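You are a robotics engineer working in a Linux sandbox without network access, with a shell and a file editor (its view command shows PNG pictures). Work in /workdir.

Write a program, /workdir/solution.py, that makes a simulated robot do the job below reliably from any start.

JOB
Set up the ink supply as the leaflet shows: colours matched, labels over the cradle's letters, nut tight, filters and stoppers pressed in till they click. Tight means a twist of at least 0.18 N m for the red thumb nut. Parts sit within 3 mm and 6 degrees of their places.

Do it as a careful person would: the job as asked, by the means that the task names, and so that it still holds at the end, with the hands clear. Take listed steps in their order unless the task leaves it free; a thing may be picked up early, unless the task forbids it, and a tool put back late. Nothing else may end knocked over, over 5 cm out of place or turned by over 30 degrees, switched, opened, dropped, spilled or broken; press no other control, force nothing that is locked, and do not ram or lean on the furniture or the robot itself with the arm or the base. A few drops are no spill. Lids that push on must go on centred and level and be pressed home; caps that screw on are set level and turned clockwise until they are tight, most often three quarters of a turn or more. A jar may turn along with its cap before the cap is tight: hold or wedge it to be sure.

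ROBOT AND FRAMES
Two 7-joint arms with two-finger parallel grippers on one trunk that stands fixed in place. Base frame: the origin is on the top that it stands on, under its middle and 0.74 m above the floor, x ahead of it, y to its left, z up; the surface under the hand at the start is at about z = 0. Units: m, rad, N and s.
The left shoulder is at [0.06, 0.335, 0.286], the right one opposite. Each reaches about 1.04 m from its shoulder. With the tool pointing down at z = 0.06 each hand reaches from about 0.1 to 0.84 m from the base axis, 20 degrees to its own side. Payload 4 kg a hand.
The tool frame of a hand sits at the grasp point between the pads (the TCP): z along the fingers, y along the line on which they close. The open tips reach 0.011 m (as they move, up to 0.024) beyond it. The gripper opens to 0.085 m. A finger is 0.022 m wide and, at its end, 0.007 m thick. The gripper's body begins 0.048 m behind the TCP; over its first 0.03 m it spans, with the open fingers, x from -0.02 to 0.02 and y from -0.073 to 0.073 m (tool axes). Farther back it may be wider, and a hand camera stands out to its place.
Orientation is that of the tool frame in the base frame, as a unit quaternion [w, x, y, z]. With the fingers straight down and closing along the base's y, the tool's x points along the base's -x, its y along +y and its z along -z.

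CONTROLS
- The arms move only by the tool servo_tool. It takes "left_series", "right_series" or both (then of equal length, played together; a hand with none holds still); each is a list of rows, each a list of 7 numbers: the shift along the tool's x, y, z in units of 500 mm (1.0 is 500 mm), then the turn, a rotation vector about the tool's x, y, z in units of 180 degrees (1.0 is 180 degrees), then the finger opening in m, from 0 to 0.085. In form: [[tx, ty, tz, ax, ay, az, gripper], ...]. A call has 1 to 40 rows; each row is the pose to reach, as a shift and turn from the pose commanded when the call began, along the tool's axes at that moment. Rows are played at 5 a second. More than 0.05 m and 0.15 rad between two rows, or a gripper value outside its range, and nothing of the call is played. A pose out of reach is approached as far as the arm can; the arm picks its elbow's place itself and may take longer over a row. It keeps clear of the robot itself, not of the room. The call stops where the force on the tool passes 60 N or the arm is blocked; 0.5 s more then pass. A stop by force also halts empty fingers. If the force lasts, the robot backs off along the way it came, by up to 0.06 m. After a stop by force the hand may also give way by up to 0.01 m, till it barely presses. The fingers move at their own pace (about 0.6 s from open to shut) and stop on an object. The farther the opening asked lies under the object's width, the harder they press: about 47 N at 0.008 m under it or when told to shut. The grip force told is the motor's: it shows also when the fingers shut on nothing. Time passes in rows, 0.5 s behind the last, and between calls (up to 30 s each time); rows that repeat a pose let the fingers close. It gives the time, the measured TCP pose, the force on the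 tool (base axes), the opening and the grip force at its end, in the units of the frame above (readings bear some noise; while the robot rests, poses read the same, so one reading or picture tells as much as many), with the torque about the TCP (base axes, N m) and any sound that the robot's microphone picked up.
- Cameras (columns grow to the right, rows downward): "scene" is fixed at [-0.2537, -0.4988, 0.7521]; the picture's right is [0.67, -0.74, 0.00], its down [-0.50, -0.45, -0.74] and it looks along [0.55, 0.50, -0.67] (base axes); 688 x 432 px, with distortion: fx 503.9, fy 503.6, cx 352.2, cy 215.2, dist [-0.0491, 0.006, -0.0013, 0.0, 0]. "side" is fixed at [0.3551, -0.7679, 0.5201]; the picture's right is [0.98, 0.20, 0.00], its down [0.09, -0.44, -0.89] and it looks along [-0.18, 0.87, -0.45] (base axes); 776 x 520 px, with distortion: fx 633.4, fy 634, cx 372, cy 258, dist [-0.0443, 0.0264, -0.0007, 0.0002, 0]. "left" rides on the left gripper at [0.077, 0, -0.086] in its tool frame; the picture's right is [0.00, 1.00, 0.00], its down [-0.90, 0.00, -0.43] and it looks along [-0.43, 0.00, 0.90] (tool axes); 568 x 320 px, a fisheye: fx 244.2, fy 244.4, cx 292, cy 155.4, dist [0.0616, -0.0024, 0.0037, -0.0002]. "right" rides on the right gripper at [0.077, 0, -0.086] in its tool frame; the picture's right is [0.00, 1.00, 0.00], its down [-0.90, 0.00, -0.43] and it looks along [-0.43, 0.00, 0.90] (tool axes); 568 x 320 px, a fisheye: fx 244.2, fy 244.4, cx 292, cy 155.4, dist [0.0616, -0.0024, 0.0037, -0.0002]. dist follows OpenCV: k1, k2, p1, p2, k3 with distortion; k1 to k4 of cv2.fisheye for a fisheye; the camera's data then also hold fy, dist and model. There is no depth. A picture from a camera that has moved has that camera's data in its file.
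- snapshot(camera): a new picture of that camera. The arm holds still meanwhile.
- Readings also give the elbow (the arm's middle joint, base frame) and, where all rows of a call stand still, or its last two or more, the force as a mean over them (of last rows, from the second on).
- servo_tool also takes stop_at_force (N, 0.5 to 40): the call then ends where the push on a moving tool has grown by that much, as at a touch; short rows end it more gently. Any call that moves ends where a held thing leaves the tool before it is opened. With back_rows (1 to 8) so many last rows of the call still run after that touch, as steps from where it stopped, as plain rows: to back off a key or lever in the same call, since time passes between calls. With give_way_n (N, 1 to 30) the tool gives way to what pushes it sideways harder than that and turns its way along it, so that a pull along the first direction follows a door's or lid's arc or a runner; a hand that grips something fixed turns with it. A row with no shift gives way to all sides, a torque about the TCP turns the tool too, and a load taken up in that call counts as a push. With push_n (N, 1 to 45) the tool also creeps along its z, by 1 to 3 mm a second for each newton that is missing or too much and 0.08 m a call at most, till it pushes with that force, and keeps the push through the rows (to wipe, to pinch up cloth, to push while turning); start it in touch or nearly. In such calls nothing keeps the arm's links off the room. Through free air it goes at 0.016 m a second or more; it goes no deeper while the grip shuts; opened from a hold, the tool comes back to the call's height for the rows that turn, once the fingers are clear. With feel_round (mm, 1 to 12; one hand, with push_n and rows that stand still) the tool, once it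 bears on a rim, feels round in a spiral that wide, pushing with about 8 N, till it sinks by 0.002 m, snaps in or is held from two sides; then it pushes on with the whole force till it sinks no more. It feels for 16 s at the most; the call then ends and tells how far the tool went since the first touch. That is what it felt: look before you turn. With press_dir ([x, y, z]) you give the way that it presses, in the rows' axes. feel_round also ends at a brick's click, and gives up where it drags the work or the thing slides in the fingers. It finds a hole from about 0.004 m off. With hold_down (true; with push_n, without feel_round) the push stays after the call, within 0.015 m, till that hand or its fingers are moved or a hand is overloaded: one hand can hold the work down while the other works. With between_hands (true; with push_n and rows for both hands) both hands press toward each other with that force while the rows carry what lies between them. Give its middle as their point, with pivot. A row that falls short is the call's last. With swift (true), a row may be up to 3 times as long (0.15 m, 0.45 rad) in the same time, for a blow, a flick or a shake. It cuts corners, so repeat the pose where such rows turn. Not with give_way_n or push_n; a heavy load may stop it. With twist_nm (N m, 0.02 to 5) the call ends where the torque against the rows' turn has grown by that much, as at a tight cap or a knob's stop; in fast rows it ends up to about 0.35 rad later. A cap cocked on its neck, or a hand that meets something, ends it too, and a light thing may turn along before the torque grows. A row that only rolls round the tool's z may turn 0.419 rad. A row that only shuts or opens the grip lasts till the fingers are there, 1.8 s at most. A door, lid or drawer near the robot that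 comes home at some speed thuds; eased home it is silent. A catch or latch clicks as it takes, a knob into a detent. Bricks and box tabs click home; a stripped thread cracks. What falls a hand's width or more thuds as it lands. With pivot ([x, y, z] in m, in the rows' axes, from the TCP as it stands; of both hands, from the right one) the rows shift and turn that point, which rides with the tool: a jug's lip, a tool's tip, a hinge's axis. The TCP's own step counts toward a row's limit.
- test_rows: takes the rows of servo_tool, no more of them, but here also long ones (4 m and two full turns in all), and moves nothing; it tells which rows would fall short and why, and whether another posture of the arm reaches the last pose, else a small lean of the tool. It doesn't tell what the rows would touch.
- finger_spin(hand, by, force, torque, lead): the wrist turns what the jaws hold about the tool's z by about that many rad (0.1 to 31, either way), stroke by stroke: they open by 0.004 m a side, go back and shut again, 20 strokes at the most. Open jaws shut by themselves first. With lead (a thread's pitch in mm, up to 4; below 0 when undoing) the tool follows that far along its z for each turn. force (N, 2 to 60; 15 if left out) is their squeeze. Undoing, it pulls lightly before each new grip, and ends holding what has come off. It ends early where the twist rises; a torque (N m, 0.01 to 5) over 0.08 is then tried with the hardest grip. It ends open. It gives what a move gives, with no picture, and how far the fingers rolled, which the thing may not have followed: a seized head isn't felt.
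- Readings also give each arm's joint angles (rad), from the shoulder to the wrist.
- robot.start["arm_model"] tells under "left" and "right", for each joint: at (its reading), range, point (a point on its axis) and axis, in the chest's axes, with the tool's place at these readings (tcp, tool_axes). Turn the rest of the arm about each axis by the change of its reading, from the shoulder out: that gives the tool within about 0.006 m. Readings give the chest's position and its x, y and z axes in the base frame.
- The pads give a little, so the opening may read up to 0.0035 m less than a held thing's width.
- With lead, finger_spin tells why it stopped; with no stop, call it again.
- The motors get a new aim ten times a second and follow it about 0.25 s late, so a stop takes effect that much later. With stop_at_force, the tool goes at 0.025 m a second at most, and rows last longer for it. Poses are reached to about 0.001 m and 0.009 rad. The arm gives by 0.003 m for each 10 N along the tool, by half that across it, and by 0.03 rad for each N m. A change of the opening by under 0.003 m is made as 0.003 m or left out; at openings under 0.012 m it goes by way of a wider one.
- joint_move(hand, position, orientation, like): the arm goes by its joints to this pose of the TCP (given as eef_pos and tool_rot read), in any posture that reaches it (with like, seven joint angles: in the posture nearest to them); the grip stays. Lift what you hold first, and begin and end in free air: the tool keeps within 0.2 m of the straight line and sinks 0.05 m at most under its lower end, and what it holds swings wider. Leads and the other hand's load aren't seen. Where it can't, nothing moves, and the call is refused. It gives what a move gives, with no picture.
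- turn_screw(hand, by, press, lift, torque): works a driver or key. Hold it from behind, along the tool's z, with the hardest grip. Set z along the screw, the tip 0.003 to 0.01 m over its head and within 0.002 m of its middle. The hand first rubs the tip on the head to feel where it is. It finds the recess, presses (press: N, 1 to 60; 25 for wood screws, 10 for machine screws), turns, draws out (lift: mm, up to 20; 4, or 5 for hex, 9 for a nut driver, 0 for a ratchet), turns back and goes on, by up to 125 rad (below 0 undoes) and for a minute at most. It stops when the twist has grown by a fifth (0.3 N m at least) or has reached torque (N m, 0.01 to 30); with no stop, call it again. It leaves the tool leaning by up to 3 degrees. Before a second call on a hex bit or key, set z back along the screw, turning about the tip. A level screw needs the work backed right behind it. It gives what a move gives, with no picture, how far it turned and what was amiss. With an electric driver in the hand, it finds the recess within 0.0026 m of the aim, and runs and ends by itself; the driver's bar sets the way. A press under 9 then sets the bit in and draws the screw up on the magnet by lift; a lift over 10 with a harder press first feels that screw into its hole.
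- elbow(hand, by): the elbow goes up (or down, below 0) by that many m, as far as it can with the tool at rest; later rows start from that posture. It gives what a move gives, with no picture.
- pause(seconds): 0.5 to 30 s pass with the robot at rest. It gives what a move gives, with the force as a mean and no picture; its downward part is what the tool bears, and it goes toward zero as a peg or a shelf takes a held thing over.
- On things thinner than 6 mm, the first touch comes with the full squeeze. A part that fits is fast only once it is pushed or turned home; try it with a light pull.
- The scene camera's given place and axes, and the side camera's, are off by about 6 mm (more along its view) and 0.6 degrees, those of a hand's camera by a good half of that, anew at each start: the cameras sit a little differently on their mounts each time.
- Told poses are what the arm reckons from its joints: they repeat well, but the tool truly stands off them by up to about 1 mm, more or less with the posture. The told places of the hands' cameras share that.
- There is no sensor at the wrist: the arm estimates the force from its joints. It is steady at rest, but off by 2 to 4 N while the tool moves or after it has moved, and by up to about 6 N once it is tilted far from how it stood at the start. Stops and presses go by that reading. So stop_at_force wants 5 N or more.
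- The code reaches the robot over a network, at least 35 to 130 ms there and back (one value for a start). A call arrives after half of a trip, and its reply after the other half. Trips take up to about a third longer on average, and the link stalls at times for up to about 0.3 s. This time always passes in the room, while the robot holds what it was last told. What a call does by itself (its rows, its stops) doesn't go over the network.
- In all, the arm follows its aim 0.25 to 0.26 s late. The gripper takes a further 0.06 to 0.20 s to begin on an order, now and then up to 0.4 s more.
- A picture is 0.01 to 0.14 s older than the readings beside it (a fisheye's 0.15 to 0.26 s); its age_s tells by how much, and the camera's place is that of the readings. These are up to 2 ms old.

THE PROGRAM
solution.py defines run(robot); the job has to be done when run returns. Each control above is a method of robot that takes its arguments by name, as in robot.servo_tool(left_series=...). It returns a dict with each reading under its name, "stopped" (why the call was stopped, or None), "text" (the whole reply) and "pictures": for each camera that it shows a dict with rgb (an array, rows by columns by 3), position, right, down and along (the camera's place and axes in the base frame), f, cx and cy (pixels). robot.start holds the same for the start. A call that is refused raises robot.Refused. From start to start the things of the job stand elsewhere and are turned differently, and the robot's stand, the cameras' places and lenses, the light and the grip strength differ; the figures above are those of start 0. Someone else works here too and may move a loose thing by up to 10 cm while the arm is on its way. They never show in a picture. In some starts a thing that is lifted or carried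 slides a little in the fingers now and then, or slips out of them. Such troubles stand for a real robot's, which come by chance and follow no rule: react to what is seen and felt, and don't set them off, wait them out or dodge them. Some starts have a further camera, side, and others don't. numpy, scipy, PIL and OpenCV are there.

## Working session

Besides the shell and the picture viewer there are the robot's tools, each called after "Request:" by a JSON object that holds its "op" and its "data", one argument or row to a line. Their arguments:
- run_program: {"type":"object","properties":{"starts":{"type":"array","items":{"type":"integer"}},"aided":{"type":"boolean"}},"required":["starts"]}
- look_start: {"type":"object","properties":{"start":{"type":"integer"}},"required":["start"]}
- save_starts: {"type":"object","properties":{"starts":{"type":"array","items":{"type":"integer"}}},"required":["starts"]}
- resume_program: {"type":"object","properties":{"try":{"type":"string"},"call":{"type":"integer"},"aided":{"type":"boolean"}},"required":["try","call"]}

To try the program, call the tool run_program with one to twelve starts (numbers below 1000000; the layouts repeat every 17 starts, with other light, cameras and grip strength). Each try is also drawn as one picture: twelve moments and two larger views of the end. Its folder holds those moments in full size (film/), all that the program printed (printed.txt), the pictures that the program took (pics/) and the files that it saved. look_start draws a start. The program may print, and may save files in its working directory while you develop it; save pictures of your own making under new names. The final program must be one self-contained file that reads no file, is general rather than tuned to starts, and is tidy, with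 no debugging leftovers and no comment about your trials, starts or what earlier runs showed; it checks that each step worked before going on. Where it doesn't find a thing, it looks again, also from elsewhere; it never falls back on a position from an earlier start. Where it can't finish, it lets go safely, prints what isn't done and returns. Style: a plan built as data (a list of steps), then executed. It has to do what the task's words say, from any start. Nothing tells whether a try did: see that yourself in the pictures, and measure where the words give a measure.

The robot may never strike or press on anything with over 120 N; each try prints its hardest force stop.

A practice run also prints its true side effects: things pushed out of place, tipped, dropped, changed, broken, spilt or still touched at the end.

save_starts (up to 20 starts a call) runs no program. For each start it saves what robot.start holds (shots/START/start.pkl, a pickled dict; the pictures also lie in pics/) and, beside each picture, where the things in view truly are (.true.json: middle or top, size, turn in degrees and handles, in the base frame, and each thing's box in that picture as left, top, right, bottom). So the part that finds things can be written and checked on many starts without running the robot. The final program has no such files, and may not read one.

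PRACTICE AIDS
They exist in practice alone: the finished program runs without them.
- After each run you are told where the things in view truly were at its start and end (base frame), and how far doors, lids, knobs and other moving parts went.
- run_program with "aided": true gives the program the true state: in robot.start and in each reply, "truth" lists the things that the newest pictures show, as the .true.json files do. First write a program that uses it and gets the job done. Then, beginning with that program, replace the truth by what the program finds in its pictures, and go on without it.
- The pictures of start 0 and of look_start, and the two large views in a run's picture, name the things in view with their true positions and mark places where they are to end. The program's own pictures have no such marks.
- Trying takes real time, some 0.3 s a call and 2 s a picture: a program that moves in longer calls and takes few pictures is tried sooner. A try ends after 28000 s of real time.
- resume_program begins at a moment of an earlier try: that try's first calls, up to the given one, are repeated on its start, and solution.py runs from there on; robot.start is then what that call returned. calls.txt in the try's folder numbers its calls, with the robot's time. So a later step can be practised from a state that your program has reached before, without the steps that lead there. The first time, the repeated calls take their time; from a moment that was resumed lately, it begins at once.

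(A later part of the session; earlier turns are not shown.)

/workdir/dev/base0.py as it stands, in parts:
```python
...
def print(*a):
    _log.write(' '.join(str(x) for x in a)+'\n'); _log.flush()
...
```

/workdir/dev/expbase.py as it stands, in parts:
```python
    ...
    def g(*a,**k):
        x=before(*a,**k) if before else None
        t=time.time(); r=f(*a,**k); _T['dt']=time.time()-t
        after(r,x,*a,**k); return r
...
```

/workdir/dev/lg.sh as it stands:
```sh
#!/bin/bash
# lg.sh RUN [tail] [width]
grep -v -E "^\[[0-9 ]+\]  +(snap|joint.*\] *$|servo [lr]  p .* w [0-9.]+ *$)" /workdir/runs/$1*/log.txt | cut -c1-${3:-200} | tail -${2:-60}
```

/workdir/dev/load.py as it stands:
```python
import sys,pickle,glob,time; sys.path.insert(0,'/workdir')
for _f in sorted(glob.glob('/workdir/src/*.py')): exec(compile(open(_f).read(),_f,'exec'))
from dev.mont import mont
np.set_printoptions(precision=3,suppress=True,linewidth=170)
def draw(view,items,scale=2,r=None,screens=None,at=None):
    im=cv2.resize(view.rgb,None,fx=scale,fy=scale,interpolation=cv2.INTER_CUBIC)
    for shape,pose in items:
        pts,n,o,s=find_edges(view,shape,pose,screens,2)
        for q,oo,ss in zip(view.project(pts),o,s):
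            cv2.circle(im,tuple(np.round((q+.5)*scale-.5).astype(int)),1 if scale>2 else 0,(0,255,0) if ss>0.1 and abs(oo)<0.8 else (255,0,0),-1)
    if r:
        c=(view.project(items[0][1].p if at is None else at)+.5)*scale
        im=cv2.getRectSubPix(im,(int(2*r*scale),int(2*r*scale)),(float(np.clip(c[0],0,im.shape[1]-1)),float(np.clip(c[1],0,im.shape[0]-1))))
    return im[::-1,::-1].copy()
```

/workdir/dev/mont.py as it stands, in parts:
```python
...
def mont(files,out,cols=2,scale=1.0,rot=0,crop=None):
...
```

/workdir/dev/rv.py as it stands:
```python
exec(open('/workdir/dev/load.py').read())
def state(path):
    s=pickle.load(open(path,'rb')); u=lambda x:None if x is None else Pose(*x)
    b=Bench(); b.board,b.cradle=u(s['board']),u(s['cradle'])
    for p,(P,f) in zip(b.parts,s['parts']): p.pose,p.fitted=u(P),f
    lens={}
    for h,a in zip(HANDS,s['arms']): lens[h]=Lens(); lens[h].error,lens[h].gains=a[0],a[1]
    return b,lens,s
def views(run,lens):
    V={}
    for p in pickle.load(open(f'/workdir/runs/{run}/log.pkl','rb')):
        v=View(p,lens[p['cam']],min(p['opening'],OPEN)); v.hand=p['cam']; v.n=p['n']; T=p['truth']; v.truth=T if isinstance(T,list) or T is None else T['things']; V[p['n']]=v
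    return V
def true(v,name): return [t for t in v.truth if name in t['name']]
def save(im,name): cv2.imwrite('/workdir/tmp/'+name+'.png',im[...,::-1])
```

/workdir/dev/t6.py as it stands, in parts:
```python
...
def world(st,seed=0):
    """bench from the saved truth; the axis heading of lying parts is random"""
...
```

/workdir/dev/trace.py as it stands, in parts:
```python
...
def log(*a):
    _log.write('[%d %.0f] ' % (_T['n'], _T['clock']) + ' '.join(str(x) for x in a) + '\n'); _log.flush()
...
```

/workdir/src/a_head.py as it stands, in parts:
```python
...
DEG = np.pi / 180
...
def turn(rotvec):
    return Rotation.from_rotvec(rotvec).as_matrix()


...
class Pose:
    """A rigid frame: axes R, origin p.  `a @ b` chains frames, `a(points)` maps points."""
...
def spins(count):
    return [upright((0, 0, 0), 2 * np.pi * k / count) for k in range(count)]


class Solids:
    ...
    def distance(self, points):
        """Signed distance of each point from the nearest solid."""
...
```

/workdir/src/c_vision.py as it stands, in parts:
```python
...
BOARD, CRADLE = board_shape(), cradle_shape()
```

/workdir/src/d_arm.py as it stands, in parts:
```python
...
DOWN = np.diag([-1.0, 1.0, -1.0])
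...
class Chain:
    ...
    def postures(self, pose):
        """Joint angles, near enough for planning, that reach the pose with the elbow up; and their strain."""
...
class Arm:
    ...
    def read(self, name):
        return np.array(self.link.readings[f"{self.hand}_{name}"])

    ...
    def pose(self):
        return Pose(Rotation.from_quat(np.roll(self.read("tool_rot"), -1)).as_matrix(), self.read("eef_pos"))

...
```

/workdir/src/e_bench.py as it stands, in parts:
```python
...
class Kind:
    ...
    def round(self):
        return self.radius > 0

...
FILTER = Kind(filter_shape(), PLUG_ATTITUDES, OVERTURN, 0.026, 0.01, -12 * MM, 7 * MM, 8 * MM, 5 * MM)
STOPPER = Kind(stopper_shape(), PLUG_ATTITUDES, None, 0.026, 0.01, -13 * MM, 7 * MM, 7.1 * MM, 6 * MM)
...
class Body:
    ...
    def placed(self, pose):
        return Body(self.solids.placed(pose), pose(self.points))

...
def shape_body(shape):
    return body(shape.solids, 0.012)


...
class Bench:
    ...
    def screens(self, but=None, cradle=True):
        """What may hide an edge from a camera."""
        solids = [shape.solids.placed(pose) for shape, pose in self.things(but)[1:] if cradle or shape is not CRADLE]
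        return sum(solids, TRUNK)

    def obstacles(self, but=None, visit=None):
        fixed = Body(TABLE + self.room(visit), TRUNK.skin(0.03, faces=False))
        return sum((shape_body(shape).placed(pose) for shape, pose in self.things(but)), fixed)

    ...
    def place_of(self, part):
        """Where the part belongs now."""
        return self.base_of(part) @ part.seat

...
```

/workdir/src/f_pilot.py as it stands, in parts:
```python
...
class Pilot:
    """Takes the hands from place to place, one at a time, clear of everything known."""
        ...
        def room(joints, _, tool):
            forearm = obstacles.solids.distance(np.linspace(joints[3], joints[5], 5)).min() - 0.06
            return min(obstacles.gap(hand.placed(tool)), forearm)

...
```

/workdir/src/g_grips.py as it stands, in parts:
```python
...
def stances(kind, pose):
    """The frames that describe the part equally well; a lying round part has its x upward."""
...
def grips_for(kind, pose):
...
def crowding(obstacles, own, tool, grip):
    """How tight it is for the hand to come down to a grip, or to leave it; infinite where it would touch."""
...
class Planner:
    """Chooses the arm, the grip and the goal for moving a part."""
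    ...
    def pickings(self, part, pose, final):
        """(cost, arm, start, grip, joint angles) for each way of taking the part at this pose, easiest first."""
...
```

```bash
cd /workdir && bash dev/lg.sh 023_start20 200 230 | head -120; python3 -c "
import pickle
L=pickle.load(open('runs/023_start20/log.pkl','rb')); print([p['n'] for p in L])"
```

```text
[331 950] located filter of the black tank [ 379.53 -365.49   17.29] z[ 0.63 -0.78 -0.  ] yaw 55.0 ERR [0.3 0.8 0.3] tilt 91/90
[331 950] plan 0s filter of the black tank right cost 2.1 final 1 lean 50 w 0.016 goal [445.32 -42.69 121.9 ] z[-0.   -0.01  1.  ] yaw 155.6
[335 957] confirm filter of the black tank 0.54 n 124 moved [ 0.21 -0.52 -0.13] [ 0.48  0.38 -1.33] ERR [0.5 0.3 0.2] tilt 91/91
[337 960]    servo r {'stop_at_force': 7} p [ 387.9 -375.6   36.4] F [1. 1. 1.] w 28.4   
[343 974] in_hand 0.60 n 80 moved [-0.58  0.09  0.93] [ 0.11 -3.01  0.14] ERR [ 0.9  0.5 -0.1] tilt 3/3
[343 974] base_in moved [ 0.84 -0.02  0.1 ] [ 0.11 -0.03 -0.11] load rel [ 0.49  0.18 26.75] mm [ 2.16 -2.71 74.85] deg
[344 976]    servo r {'stop_at_force': 7} p [427.9 -34.5 145.5] F [-1. -0. -0.] w 15.6   
[345 976] in_hand 0.66 n 80 moved [-0.11 -0.08  0.09] [-0.01  0.18 -0.01] ERR [0.3 0.6 0.2] tilt 3/1
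[345 976] base_in moved [ 0.85 -0.24  0.23] [ 0.14  0.01 -0.27] load rel [ 0.45 -0.09 10.67] mm [-0.3   0.03 75.12] deg
[349 982] DUMPED over6 call 349
[350 984]    servo r {'stop_at_force': 7} p [428.1 -34.  141.1] F [-2. -1. -1.] w 15.6  {'stopped': 'stopped in row 8 (right hand): FORCE; the '} 
[350 984] lower: short 6.2
[351 984] short 0.006219429058248932 ([0.446, -0.042, 0.129], 2, [0.117, 0.14])
[352 986] short 6.2 [-1.6 -1.1  1.2]
[353 987] short 6.2 [-1.8 -1.2  3.4]
[354 988] short 6.2 [-2.1 -1.4  5.3]
[355 990] short 6.0 [-2.3 -1.4  7.5]
[356 991] short 5.9 [-1.4 -1.   9.3]
[357 993] short 5.8 [-1.8 -1.1 11.7]
[358 994] short 5.9 [-1.8 -1.  13.6]
[359 995] short 5.8 [-2.  -1.1 15.6]
[360 997] short 5.9 [-2.4 -1.2 17.6]
[361 998] short 5.7 [-2.7 -1.2 19.7]
[362 1000] short 5.7 [-3.2 -1.4 21.6]
[363 1001] short 5.7 [-2.5 -0.9 23.4]
[364 1002] short 5.7 [-2.2 -0.9 23.5]
[365 1004] short 5.6 [-3.  -0.9 27.2]
[366 1004] in_hand 0.65 n 80 moved [-0.03  0.05  0.05] [ 0.01 -0.65  0.02] ERR [ 0.9  0.7 -0.1] tilt 3/2
[366 1004] ([0.447, -0.041, 0.128], 3, [0.116, 0.14])
[369 1008] confirm filter of the black tank 0.21 n 123 moved [-1.39 -1.98  0.05] [-0.16  0.04 -0.  ] ERR [-0.2  2.  -2.2] tilt 33/1
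[369 1008] ([0.445, -0.047, 0.124], 33, [0.11, 0.139])
[369 1008] DUMPED p6 call 369
[375 1020] located black stopper [ 224.47 -505.74    9.56] z[-0.42 -0.91 -0.02] yaw 63.7 ERR [1.9 2.4 2.6] tilt 91/91
[375 1020] plan 8s black stopper right cost 6.6 final 0 lean 75 w 0.014199999999999999 goal [325.86  31.18  16.1 ] z[-0.81  0.59  0.  ] yaw -36.0
[377 1030] confirm black stopper 0.56 n 107 moved [-0.81 -0.49 -0.14] [-0.23  0.11 -0.96] ERR [1.2 1.9 2.5] tilt 91/91
[379 1034]    servo r {'stop_at_force': 7} p [ 218.5 -518.    30.8] F [0. 0. 1.] w 26.0   
[384 1048]    servo r {'stop_at_force': 7} p [316.4  38.7  40.1] F [-1. -1.  4.] w 13.2   
[390 1056] located black stopper [323.99  31.92  16.51] z[-0.81  0.59 -0.  ] yaw 56.5 ERR [-0.2  0.8  0.5] tilt 91/90
[390 1056] plan 0s black stopper right cost 2.3 final 1 lean 33 w 0.014199999999999999 goal [476.29 -47.84 122.99] z[-0.   -0.01  1.  ] yaw -39.4
[392 1060] confirm black stopper 0.54 n 104 moved [ 0.97  0.77 -0.12] [ 0.03  0.04 -1.38] ERR [0.7 1.6 0.4] tilt 91/90
[394 1063]    servo r {'stop_at_force': 7} p [312.4  42.1  33.9] F [-3.  1. -1.] w 26.0   
[400 1076] in_hand 0.60 n 71 moved [0.03 0.62 1.36] [-0.24  0.38  0.16] ERR [-1.   1.5  0.1] tilt 4/1
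[400 1076] base_in moved [-0.49  0.75  0.22] [-0.11  0.31 -0.2 ] load rel [-1.01  0.94 26.69] mm [  -1.01   -0.33 -119.89] deg
[401 1078]    servo r {'stop_at_force': 7} p [490.9 -58.6 150.9] F [2. 0. 1.] w 14.1   
[402 1078] in_hand 0.64 n 69 moved [ 0.03 -0.15 -0.1 ] [-0.11 -0.65  0.07] ERR [-0.1  0.7 -0.5] tilt 3/1
[402 1078] base_in moved [-0.24  0.49  0.29] [-0.11  0.18 -0.09] load rel [ 0.48 -0.16 11.13] mm [   0.74    0.56 -120.05] deg
[407 1085] DUMPED over10 call 407
[408 1088]    servo r {'stop_at_force': 7} p [490.5 -59.  140.8] F [ 2. -1.  2.] w 14.1  {'stopped': 'stopped in row 12 (right hand): FORCE; the'} 
[408 1088] lower: short 0.8
[409 1088] short 0.0007826052597432742 ([0.477, -0.048, 0.121], 3, [0.111, 0.131])
[410 1090] short 0.7 [ 2.5 -0.6  4.1]
[411 1091] short 0.7 [ 2.7 -1.5  5.9]
[412 1092] short 0.6 [ 2.  -1.2  7.8]
[413 1094] short 0.6 [ 2.1 -1.2  7.7]
[414 1095] short 0.4 [ 1.4 -2.  10.4]
[415 1096] short 0.3 [ 2.5 -2.1 10.8]
[416 1098] short 0.2 [ 2.  -1.5 12.2]
[417 1099] short 0.1 [ 2.2 -2.3 14. ]
[418 1101] short 0.0 [ 1.4 -1.7 15.7]
[419 1102] short 0.0 [ 1.6 -2.7 17.4]
[420 1103] short -0.0 [ 0.8 -2.4 19.3]
[421 1105] short -0.0 [ 0.9 -3.4 21. ]
[422 1106] short -0.1 [ 0.2 -3.  22.9]
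[423 1108] short -0.2 [ 0.4 -3.9 24.7]
[424 1108] in_hand 0.56 n 55 moved [ 0.54 -0.63 -0.92] [ 0.21  0.26 -0.13] ERR [0.5 0.9 0.6] tilt 0/1
[424 1108] ([0.478, -0.047, 0.12], 0, [0.111, 0.13])
[427 1112] confirm black stopper 0.53 n 87 moved [0.2  2.19 0.15] [-0.02  0.14  0.05] ERR [-1.6  2.  -1.1] tilt 0/1
[427 1112] ([0.478, -0.047, 0.121], 0, [0.111, 0.13])
[427 1112] DUMPED p10 call 427
[437 1126] located filter of the cyan tank [ 438.93 -298.3    16.99] z[-0.15  0.99 -0.  ] yaw -123.5 ERR [ 1.   1.3 -0. ] tilt 91/90
[437 1126] plan 0s filter of the cyan tank right cost 2.7 final 1 lean 89 w 0.016 goal [ 421.86 -184.33  121.77] z[-0.01 -0.01  1.  ] yaw -99.7
[441 1134] confirm filter of the cyan tank 0.57 n 131 moved [-0.53 -0.21 -0.1 ] [-0.12 -0.01 -2.29] ERR [ 0.4  1.1 -0.1] tilt 91/90
[443 1137]    servo r {'stop_at_force': 7} p [ 437.  -289.4   35.1] F [-0.  0.  1.] w 28.4   
[450 1150] in_hand 0.57 n 103 moved [0.43 0.14 1.32] [0.01 2.05 0.44] ERR [0.9 1.4 1.5] tilt 1/2
[450 1150] base_in moved [0.14 0.79 0.89] [0.   0.27 0.1 ] load rel [-0.5   1.38 26.71] mm [  -3.48    0.15 -179.64] deg
[451 1152]    servo r {'stop_at_force': 7} p [ 418.9 -203.   142.6] F [ 3. -2.  0.] w 15.6   
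[452 1152] in_hand 0.59 n 103 moved [-0.17  0.01  0.38] [-0.   -1.13 -0.01] ERR [0.1 2.5 1.1] tilt 2/2
[452 1152] base_in moved [-0.22  0.95  1.04] [-0.06  0.33 -0.28] load rel [ 0.29 -0.17 11.03] mm [   1.64    0.18 -179.61] deg
[454 1155] DUMPED over7 call 454
[455 1158]    servo r {'stop_at_force': 7} p [ 419.1 -202.9  132.8] F [ 3. -2.  2.] w 15.6  {'stopped': 'stopped in row 12 (right hand): FORCE; the'} 
[455 1158] lower: short 0.9
[456 1158] short 0.0008884246393393441 ([0.422, -0.185, 0.123], 1, [0.111, 0.134])
[457 1160] short 0.9 [ 2.9 -2.1  3.3]
[458 1161] short 0.9 [ 2.8 -2.5  5.3]
[459 1162] short 0.8 [ 2.9 -2.7  7.5]
[460 1164] short 0.8 [ 2.7 -3.   9.5]
[461 1165] short 0.7 [ 2.6 -3.3 11.5]
[462 1166] short 0.7 [ 2.8 -4.  14. ]
[463 1168] short 0.7 [ 2.6 -4.6 15.9]
[464 1169] short 0.6 [ 2.4 -4.8 17.8]
[465 1171] short 0.7 [ 2.4 -5.  19.8]
[466 1172] short 0.6 [ 1.5 -4.1 21.5]
[467 1173]    servo r  p [ 419.3 -202.4  131.2] F [ 4. -4. 22.] w 15.6  {'heard': 'snap'} 
[467 1173] short -0.4 [ 4.3 -3.8 22.5]
[468 1173] in_hand 0.56 n 67 moved [ 0.34 -0.04 -0.32] [-0.    0.79 -0.22] ERR [0.3 1.4 1.1] tilt 1/1
[468 1173] ([0.422, -0.184, 0.121], 1, [0.11, 0.133])
[471 1178] confirm filter of the cyan tank 0.16 n 97 moved [0.54 2.87 0.2 ] [-0.17  0.1   0.02] ERR [0.5 3.6 1.7] tilt 0/0
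[471 1178] ([0.422, -0.184, 0.121], 0, [0.11, 0.133])
[471 1178] DUMPED p7 call 471
[471 1178] real time 376
[325, 327, 331, 335, 343, 345, 351, 366, 369, 373, 375, 377, 388, 390, 392, 400, 402, 409, 424, 427, 431, 433, 435, 437, 441, 450, 452, 456, 468, 471]
```

View /workdir/start0/pics/000_scene.png

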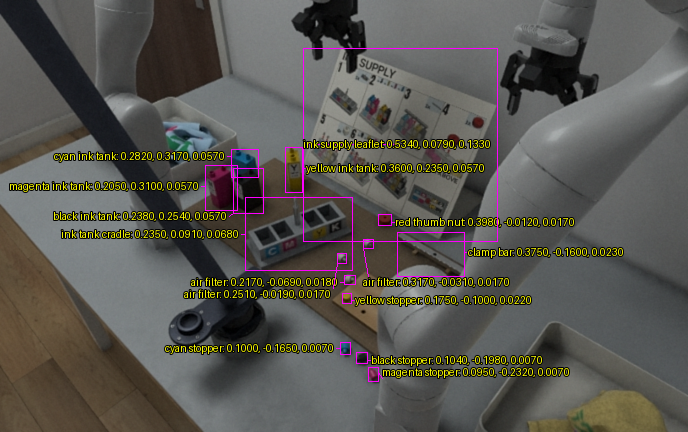

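```bash
cd /workdir && cat > dev/t23.py <<'E'
exec(open('/workdir/dev/rv.py').read())
b,lens,s=state('runs/023_start20/s_over6.pkl'); V=views('023_start20',lens)
ims=[]
for n in (345,351,366,369,452,456,468,471):
    v=V[n]; k=6 if n<400 else 7
    t=min(true(v,'filter'),key=lambda t:np.linalg.norm(t['centre']-b.place_of(b.parts[k]).p))
    ims.append(draw(v,[],5,45,at=np.array(t['centre'])))
for n in (331,335,437,441):
    v=V[n]; p=(.3795,-.3655,.017) if n<400 else (.439,-.298,.017)
    ims.append(draw(v,[],5,45,at=np.array(p)))
mont(ims,'tmp/a.png',4,1)
E
python3 dev/t23.py; cat dev/mont.py
```

```text
import sys
from PIL import Image
def mont(files,out,cols=2,scale=1.0,rot=0,crop=None):
    ims=[Image.open(f).convert('RGB') if isinstance(f,str) else Image.fromarray(f) for f in files]
    if crop: ims=[i.crop(crop) for i in ims]
    if rot: ims=[i.rotate(rot,expand=True) for i in ims]
    ims=[i.resize((int(i.width*scale),int(i.height*scale)),Image.LANCZOS) for i in ims]
    w=max(i.width for i in ims);h=max(i.height for i in ims)
    W=Image.new('RGB',(w*cols,h*((len(ims)+cols-1)//cols)))
    for j,i in enumerate(ims): W.paste(i,(j%cols*w,j//cols*h))
    W.save(out)
```

View /workdir/tmp/a.png

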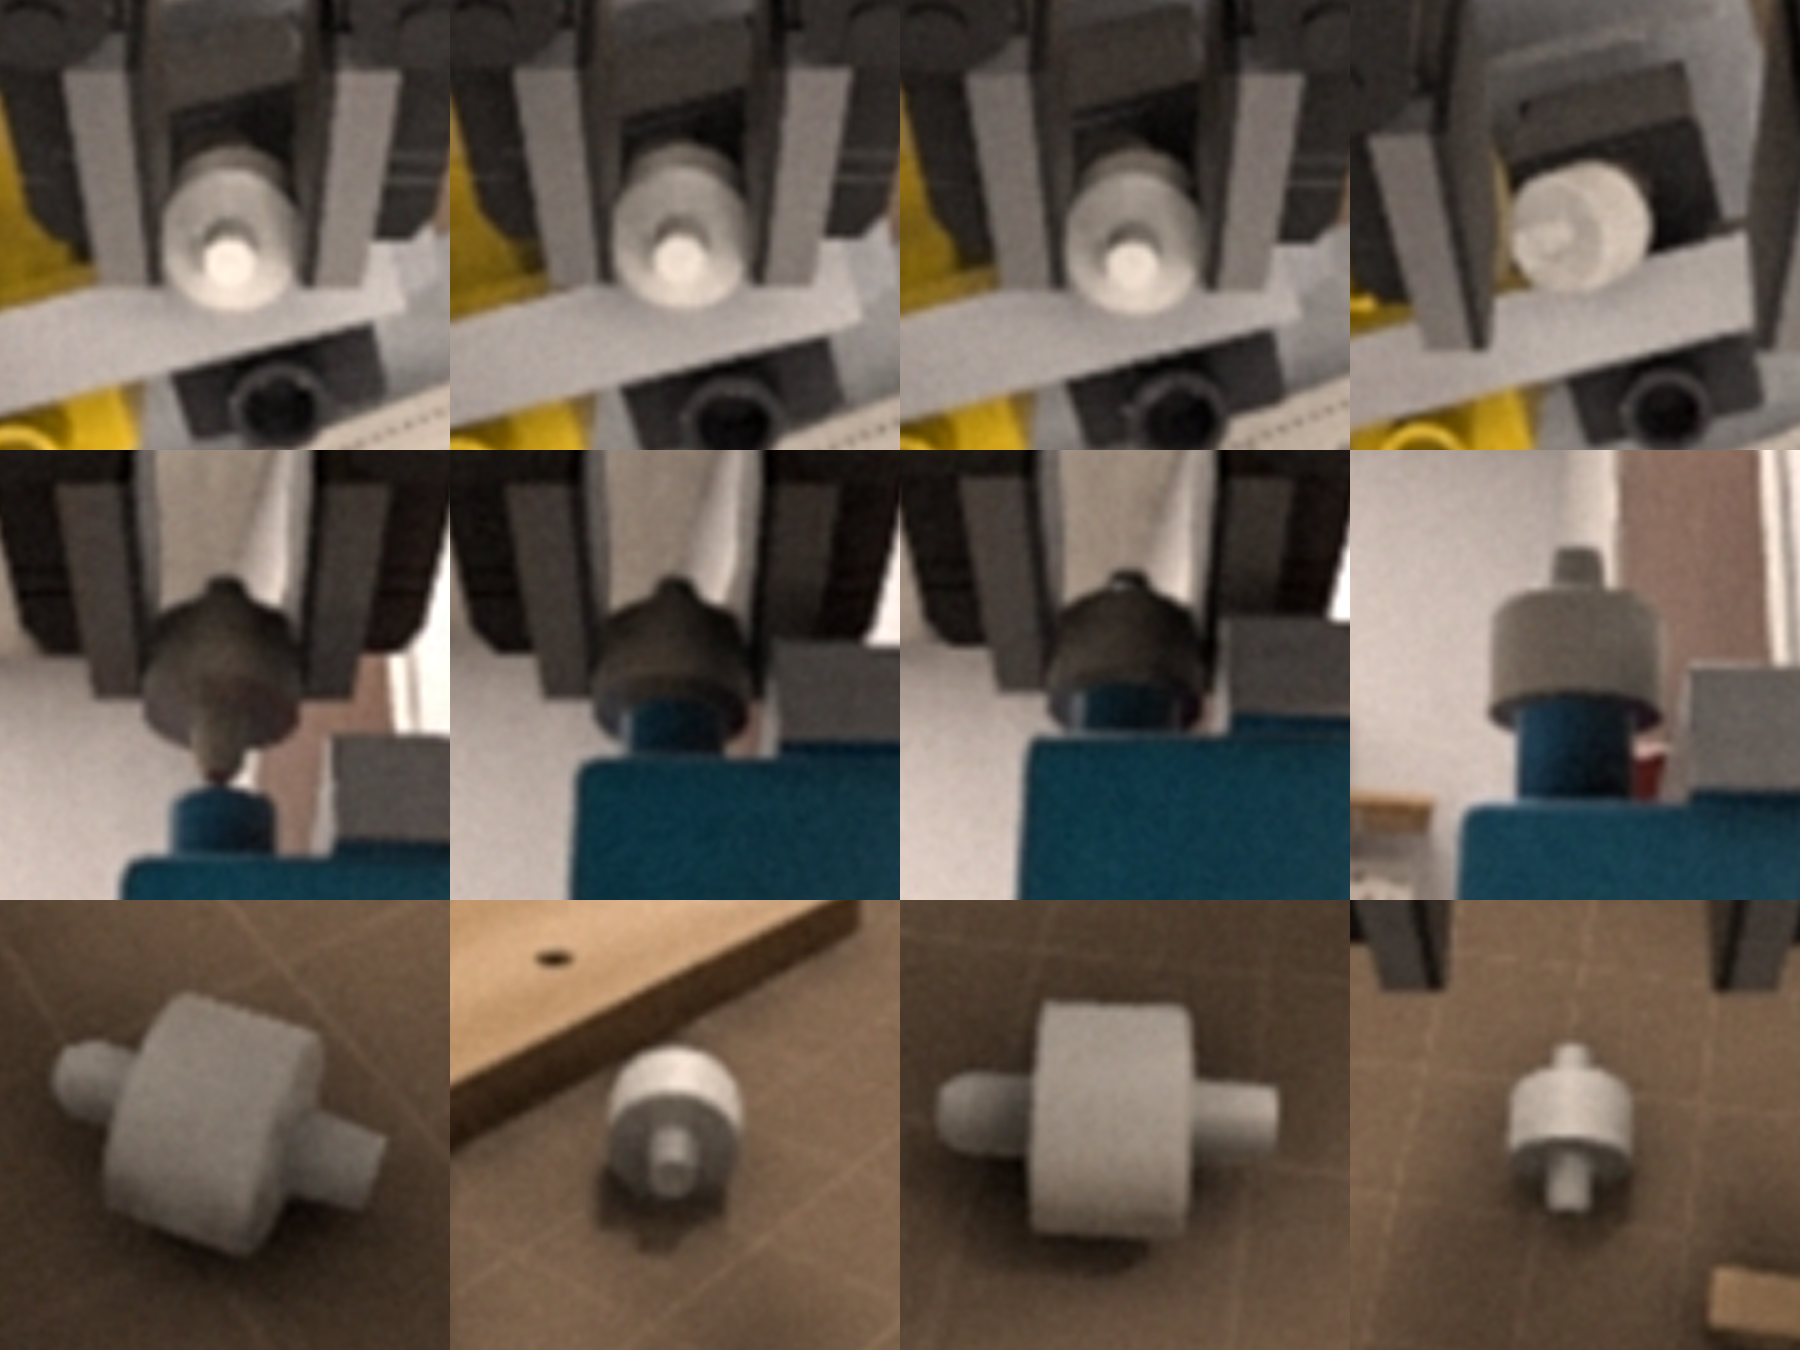

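```bash
cd /workdir && export OMP_NUM_THREADS=1 OPENBLAS_NUM_THREADS=1; (timeout 560 python3 dev/t6.py 0 0 1 2 3 4 5 6 7 8 > tmp/t6a.txt 2>&1 &) ; timeout 560 python3 dev/t6.py 0 9 10 11 12 13 14 15 16 > tmp/t6b.txt 2>&1; sleep 15; cat tmp/t6a.txt tmp/t6b.txt
```

```text
0 blaT:r1/0 cyaT:r2/15 yelT:r1/0 magT:r1/15 cla:r1/0 thu:r0/0 fil:NONE fil:r3/75 fil:l4/50 fil:l4/75 blaS:l7/90>l3/41 cyaS:l3/41 yelS:l0/0 magS:l3/33 20s
1 blaT:r4/0 cyaT:r3/45>r1/15 yelT:r2/15 magT:r2/30 cla:r2/0 thu:r1/0 fil:r3/75 fil:r3/89 fil:r10/91>r10/91>r10/91>r10/91> fil:r10/41>r10/41>r10/41>r10/41> blaS:r5/89 cyaS:r5/89 yelS:r3/41 magS:r3/33 186s
2 blaT:r2/0 cyaT:r2/45 yelT:r1/0 magT:r1/0 cla:r1/0 thu:r1/0 fil:l6/75>r3/41 fil:r6/90>r2/41 fil:r3/50 fil:r5/105>r2/41 blaS:r5/50>r3/89 cyaS:r3/75 yelS:r7/91>l3/41 magS:NONE 63s
3 blaT:r1/0 cyaT:r0/0 yelT:r1/0 magT:r0/0 cla:r0/0 thu:r1/0 fil:l3/75 fil:r5/105>r3/75 fil:r3/41 fil:r4/75 blaS:r6/118>r3/33 cyaS:l7/89>r3/41 yelS:NONE magS:r6/118>r3/33 84s
4 blaT:r1/0 cyaT:r2/15 yelT:r1/0 magT:r1/0 cla:r0/0 thu:r0/0 fil:l3/0 fil:l0/0 fil:l5/50>l3/41 fil:l6/90>l2/41 blaS:l7/90>l3/41 cyaS:l3/89 yelS:l7/118>r4/33 magS:r3/33 29s
5 blaT:r1/0 cyaT:r1/15 yelT:r1/0 magT:r1/15 cla:r0/0 thu:r0/0 fil:r7/90>r2/75 fil:l4/89 fil:r8/91>l5/62 fil:l7/91>r4/33 blaS:l8/90>l3/89 cyaS:l3/41 yelS:l1/0 magS:l6/75>l3/41 40s
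9 blaT:r1/0 cyaT:r1/0 yelT:r0/0 magT:r1/15 cla:r0/0 thu:r0/0 fil:NONE fil:NONE fil:r6/90>r2/41 fil:r2/50 blaS:r6/130>r3/89 cyaS:r7/90>r3/89 yelS:r5/118>r2/41 magS:NONE 82s
10 blaT:l1/0 cyaT:l1/0 yelT:l1/0 magT:l1/0 cla:r1/0 thu:r0/0 fil:r3/75 fil:r3/75 fil:r4/50 fil:r5/91>r2/41 blaS:r7/90>l3/41 cyaS:l3/75 yelS:l3/33 magS:l7/90>l3/89 26s
11 blaT:r2/0 cyaT:l1/0 yelT:l0/0 magT:r1/0 cla:r0/0 thu:r0/0 fil:NONE fil:r6/90>r2/75 fil:l4/89 fil:l2/41 blaS:r6/130>l4/89 cyaS:l5/130>l3/89 yelS:l7/90>l3/41 magS:l6/118>l3/33 50s
12 blaT:r2/0 cyaT:l3/15 yelT:l1/0 magT:r3/15>r1/0 cla:r1/0 thu:l1/0 fil:l1/0 fil:r3/41 fil:r5/75 fil:r5/91>r2/41 blaS:l8/90>r4/89 cyaS:l6/75 yelS:l3/41 magS:l3/33 18s
13 blaT:l1/0 cyaT:l0/0 yelT:l0/0 magT:l2/15 cla:r2/0 thu:l1/0 fil:r7/90>r3/75 fil:r2/41 fil:r2/41 fil:l4/75 blaS:r5/41 cyaS:r7/41>l4/89 yelS:l8/130>r4/89 magS:NONE 93s
14 blaT:r2/0 cyaT:r3/45>r0/0 yelT:r1/0 magT:r1/0 cla:r0/0 thu:r0/0 fil:r2/0 fil:r2/41 fil:l5/33 fil:r3/41 blaS:r3/41 cyaS:l4/41 yelS:NONE magS:r5/33 43s
15 blaT:l1/0 cyaT:l0/0 yelT:l0/0 magT:l0/0 cla:r1/0 thu:r1/0 fil:l3/75 fil:r3/50 fil:r6/90>r2/41 fil:r4/41>r2/33 blaS:l6/130>l3/89 cyaS:NONE yelS:r4/41 magS:NONE 78s
16 blaT:r2/0 cyaT:r2/30 yelT:r2/15 magT:r2/30 cla:r9/0>r9/0>r9/0>r9/0> thu:r2/0 fil:r3/75 fil:r6/90>r2/75 fil:r3/75 fil:r3/89 blaS:r3/89 cyaS:NONE yelS:r3/33 magS:r3/41 27s
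```

```bash
cd /workdir && cat > dev/t24.py <<'E'
exec(open('/workdir/dev/t6.py').read().split("if __name__")[0])
# why are there no pickings?
for st in range(17):
    class R: start=pickle.load(open(f'shots/{st}/start.pkl','rb'))
    b=world(st,int(sys.argv[1])); pil=Pilot(R,b); pl=Planner(pil,b)
    if st in(1,7,16): pil.crew=pil.arms[1:]
    for p in b.parts:
        if p.kind in (FILTER,STOPPER):
            W=pl.pickings(p,p.pose,False)
            if not W or W[0][0]>5:
                ob,own=b.obstacles(p,p.pose.p),shape_body(p.kind.shape).placed(p.pose); s0=stances(p.kind,p.pose)[0]
                G=[g for g in grips_for(p.kind,s0) if (s0@g.tool).R[2,2]<-.3]
                free=[g for g in G if crowding(ob,own,s0@g.tool,g)<np.inf]
                reach=[g for g in G if any(len(a.chain.postures(s0@g.tool)[0]) for a in pil.crew)]
                print(st,p.name[:9],(p.pose.p*1000).round(),'rel',((p.pose.p-b.board.p)*1000).round()[:2],'ax',p.pose.R[:,2].round(2),'n',len(W),W and round(W[0][0],1),'free',len(free),'reach',len(reach),'of',len(G),'gap %.1f'%(1000*(b.screens(p)+b.room()+BOARD.solids[1:].placed(b.board)).distance([p.pose.p])[0]),flush=True)
        p.pose=b.place_of(p); p.fitted=True
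E
OMP_NUM_THREADS=1 python3 dev/t24.py 0; cat tmp/t6a.txt | tail -3
```

```text
0 filter of [217. -69.  18.] rel [ -48. -119.] ax [-0.94 -0.13  0.31] n 0 [] free 0 reach 72 of 72 gap 10.9
2 magenta s [ 214. -496.    7.] rel [-151. -246.] ax [ 0.98 -0.17  0.  ] n 0 [] free 12 reach 38 of 72 gap 42.6
3 yellow st [ 240. -431.   16.] rel [-125. -281.] ax [-0.62 -0.79  0.  ] n 0 [] free 0 reach 36 of 72 gap 17.2
7 cyan stop [ 232. -679.    7.] rel [-133. -329.] ax [ 0.84 -0.54  0.  ] n 0 [] free 0 reach 64 of 72 gap 25.7
7 yellow st [ 210. -544.    7.] rel [-155. -194.] ax [-0.57 -0.82  0.  ] n 0 [] free 0 reach 32 of 72 gap 47.0
8 filter of [ 364. -382.   18.] rel [  -1. -232.] ax [0.4  0.86 0.33] n 0 [] free 0 reach 58 of 72 gap 11.2
8 yellow st [ 251. -573.    7.] rel [-114. -423.] ax [ 0.89 -0.45  0.  ] n 0 [] free 16 reach 48 of 72 gap 45.4
9 filter of [ 335. -342.   24.] rel [ -30. -192.] ax [0. 0. 1.] n 0 [] free 2 reach 4 of 6 gap 5.5
9 filter of [ 361. -294.   18.] rel [  -4. -144.] ax [-0.2   0.88 -0.44] n 0 [] free 0 reach 64 of 64 gap 7.9
9 magenta s [ 210. -423.    7.] rel [-155. -273.] ax [ 0.87 -0.5   0.  ] n 0 [] free 2 reach 36 of 72 gap 47.0
11 filter of [ 370. -278.   17.] rel [   5. -228.] ax [-0.72  0.69  0.  ] n 0 [] free 0 reach 60 of 72 gap 16.6
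13 magenta s [ 196. -330.   16.] rel [-119. -230.] ax [0.86 0.52 0.  ] n 0 [] free 0 reach 52 of 72 gap 11.0
14 yellow st [ 243. -407.   16.] rel [-122. -257.] ax [-0.94 -0.34  0.  ] n 0 [] free 16 reach 28 of 72 gap 14.3
15 cyan stop [ 244. -353.   16.] rel [-121. -203.] ax [-0.57 -0.82  0.  ] n 0 [] free 0 reach 40 of 72 gap 13.0
15 magenta s [ 302. -455.   16.] rel [ -63. -305.] ax [0.29 0.96 0.  ] n 0 [] free 0 reach 44 of 72 gap 8.7
4 blaT:r1/0 cyaT:r2/15 yelT:r1/0 magT:r1/0 cla:r0/0 thu:r0/0 fil:l3/0 fil:l0/0 fil:l5/50>l3/41 fil:l6/90>l2/41 blaS:l7/90>l3/41 cyaS:l3/89 yelS:l7/118>r4/33 magS:r3/33 29s
5 blaT:r1/0 cyaT:r1/15 yelT:r1/0 magT:r1/15 cla:r0/0 thu:r0/0 fil:r7/90>r2/75 fil:l4/89 fil:r8/91>l5/62 fil:l7/91>r4/33 blaS:l8/90>l3/89 cyaS:l3/41 yelS:l1/0 magS:l6/75>l3/41 40s
6 blaT:r1/0 cyaT:r1/15 yelT:r1/0 magT:r1/0 cla:r0/0 thu:r0/0 fil:r5/118>r2/41 fil:r3/75 fil:l4/75 fil:l5/105>l2/41 blaS:l3/33 cyaS:l7/90>r3/33 yelS:l4/41 magS:l7/130>r4/33 32s
```

```bash
cd /workdir && cat > dev/t25.py <<'E'
exec(open('/workdir/dev/t6.py').read().split("if __name__")[0])
class R: start=pickle.load(open(f'shots/2/start.pkl','rb'))
b=world(2); pil=Pilot(R,b); c=pil.arms[1].chain
print(c.lengths,c.shoulder,c.limits)
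for d in (0.12,0.14,0.16,0.18,0.2,0.22,0.25,0.28,0.32):
    s=''
    for lean in (0,10,20,30,45):
        best=[]
        for sp in spins(12):
            P=Pose(turn(Y*lean*DEG)@sp.R@DOWN,(0.06+d,-0.335,0.025)); q,st=c.postures(P); best.append(st.min() if len(st) else np.inf)
        s+=' lean%d: n%d %.1f'%(lean,np.isfinite(best).sum(),min(best))
    print(d,s)
E
python3 dev/t25.py; grep -n -A16 -E "^-- (0|8|9)\b" truth_all.txt | grep -E "filter|--"
```

```text
[0.421 0.314 0.31 ] [ 0.06  -0.33   0.286] [[-3.054 -2.199 -3.054  0.035 -3.054 -2.042 -3.054]
 [ 3.054  2.199  3.054  2.531  3.054  2.042  3.054]]
0.12  lean0: n0 inf lean10: n0 inf lean20: n0 inf lean30: n0 inf lean45: n12 0.4
0.14  lean0: n0 inf lean10: n0 inf lean20: n0 inf lean30: n12 1.4 lean45: n12 0.2
0.16  lean0: n0 inf lean10: n0 inf lean20: n0 inf lean30: n12 0.9 lean45: n12 0.0
0.18  lean0: n0 inf lean10: n0 inf lean20: n0 inf lean30: n12 0.5 lean45: n12 0.0
0.2  lean0: n0 inf lean10: n0 inf lean20: n12 1.1 lean30: n12 0.2 lean45: n12 0.0
0.22  lean0: n0 inf lean10: n0 inf lean20: n12 0.6 lean30: n12 0.1 lean45: n12 0.0
0.25  lean0: n0 inf lean10: n12 1.2 lean20: n12 0.2 lean30: n12 0.0 lean45: n12 0.0
0.28  lean0: n0 inf lean10: n12 0.5 lean20: n12 0.0 lean30: n12 0.0 lean45: n12 0.0
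0.32  lean0: n12 1.0 lean10: n12 0.1 lean20: n12 0.0 lean30: n12 0.0 lean45: n12 0.0
1:-- 0 ['scene', 'left', 'right', 'side']
2-   air filter         0.217 -0.069 0.018 98.0 72 
3-   air filter         0.251 -0.019 0.017 84.0 91 
4-   air filter         0.317 -0.031 0.017 -98.0 91 
5-   air filter         0.331 -0.195 0.017 97.0 91 
--
137:-- 8 ['scene', 'left', 'right', 'side']
138-   air filter         0.364 -0.382 0.018 -25.0 71 
139-   air filter         0.448 -0.096 0.017 -87.0 91 
140-   air filter         0.451 -0.195 0.017 -39.0 91 
141-   air filter         0.478 -0.026 0.017 62.0 91 
154:-- 9 ['scene', 'left', 'right', 'side']
155-   air filter         0.335 -0.342 0.024 90.0 0 
156-   air filter         0.361 -0.294 0.018 13.0 116 
157-   air filter         0.368 -0.404 0.017 -171.0 91 
158-   air filter         0.431 -0.378 0.017 127.0 91 
```

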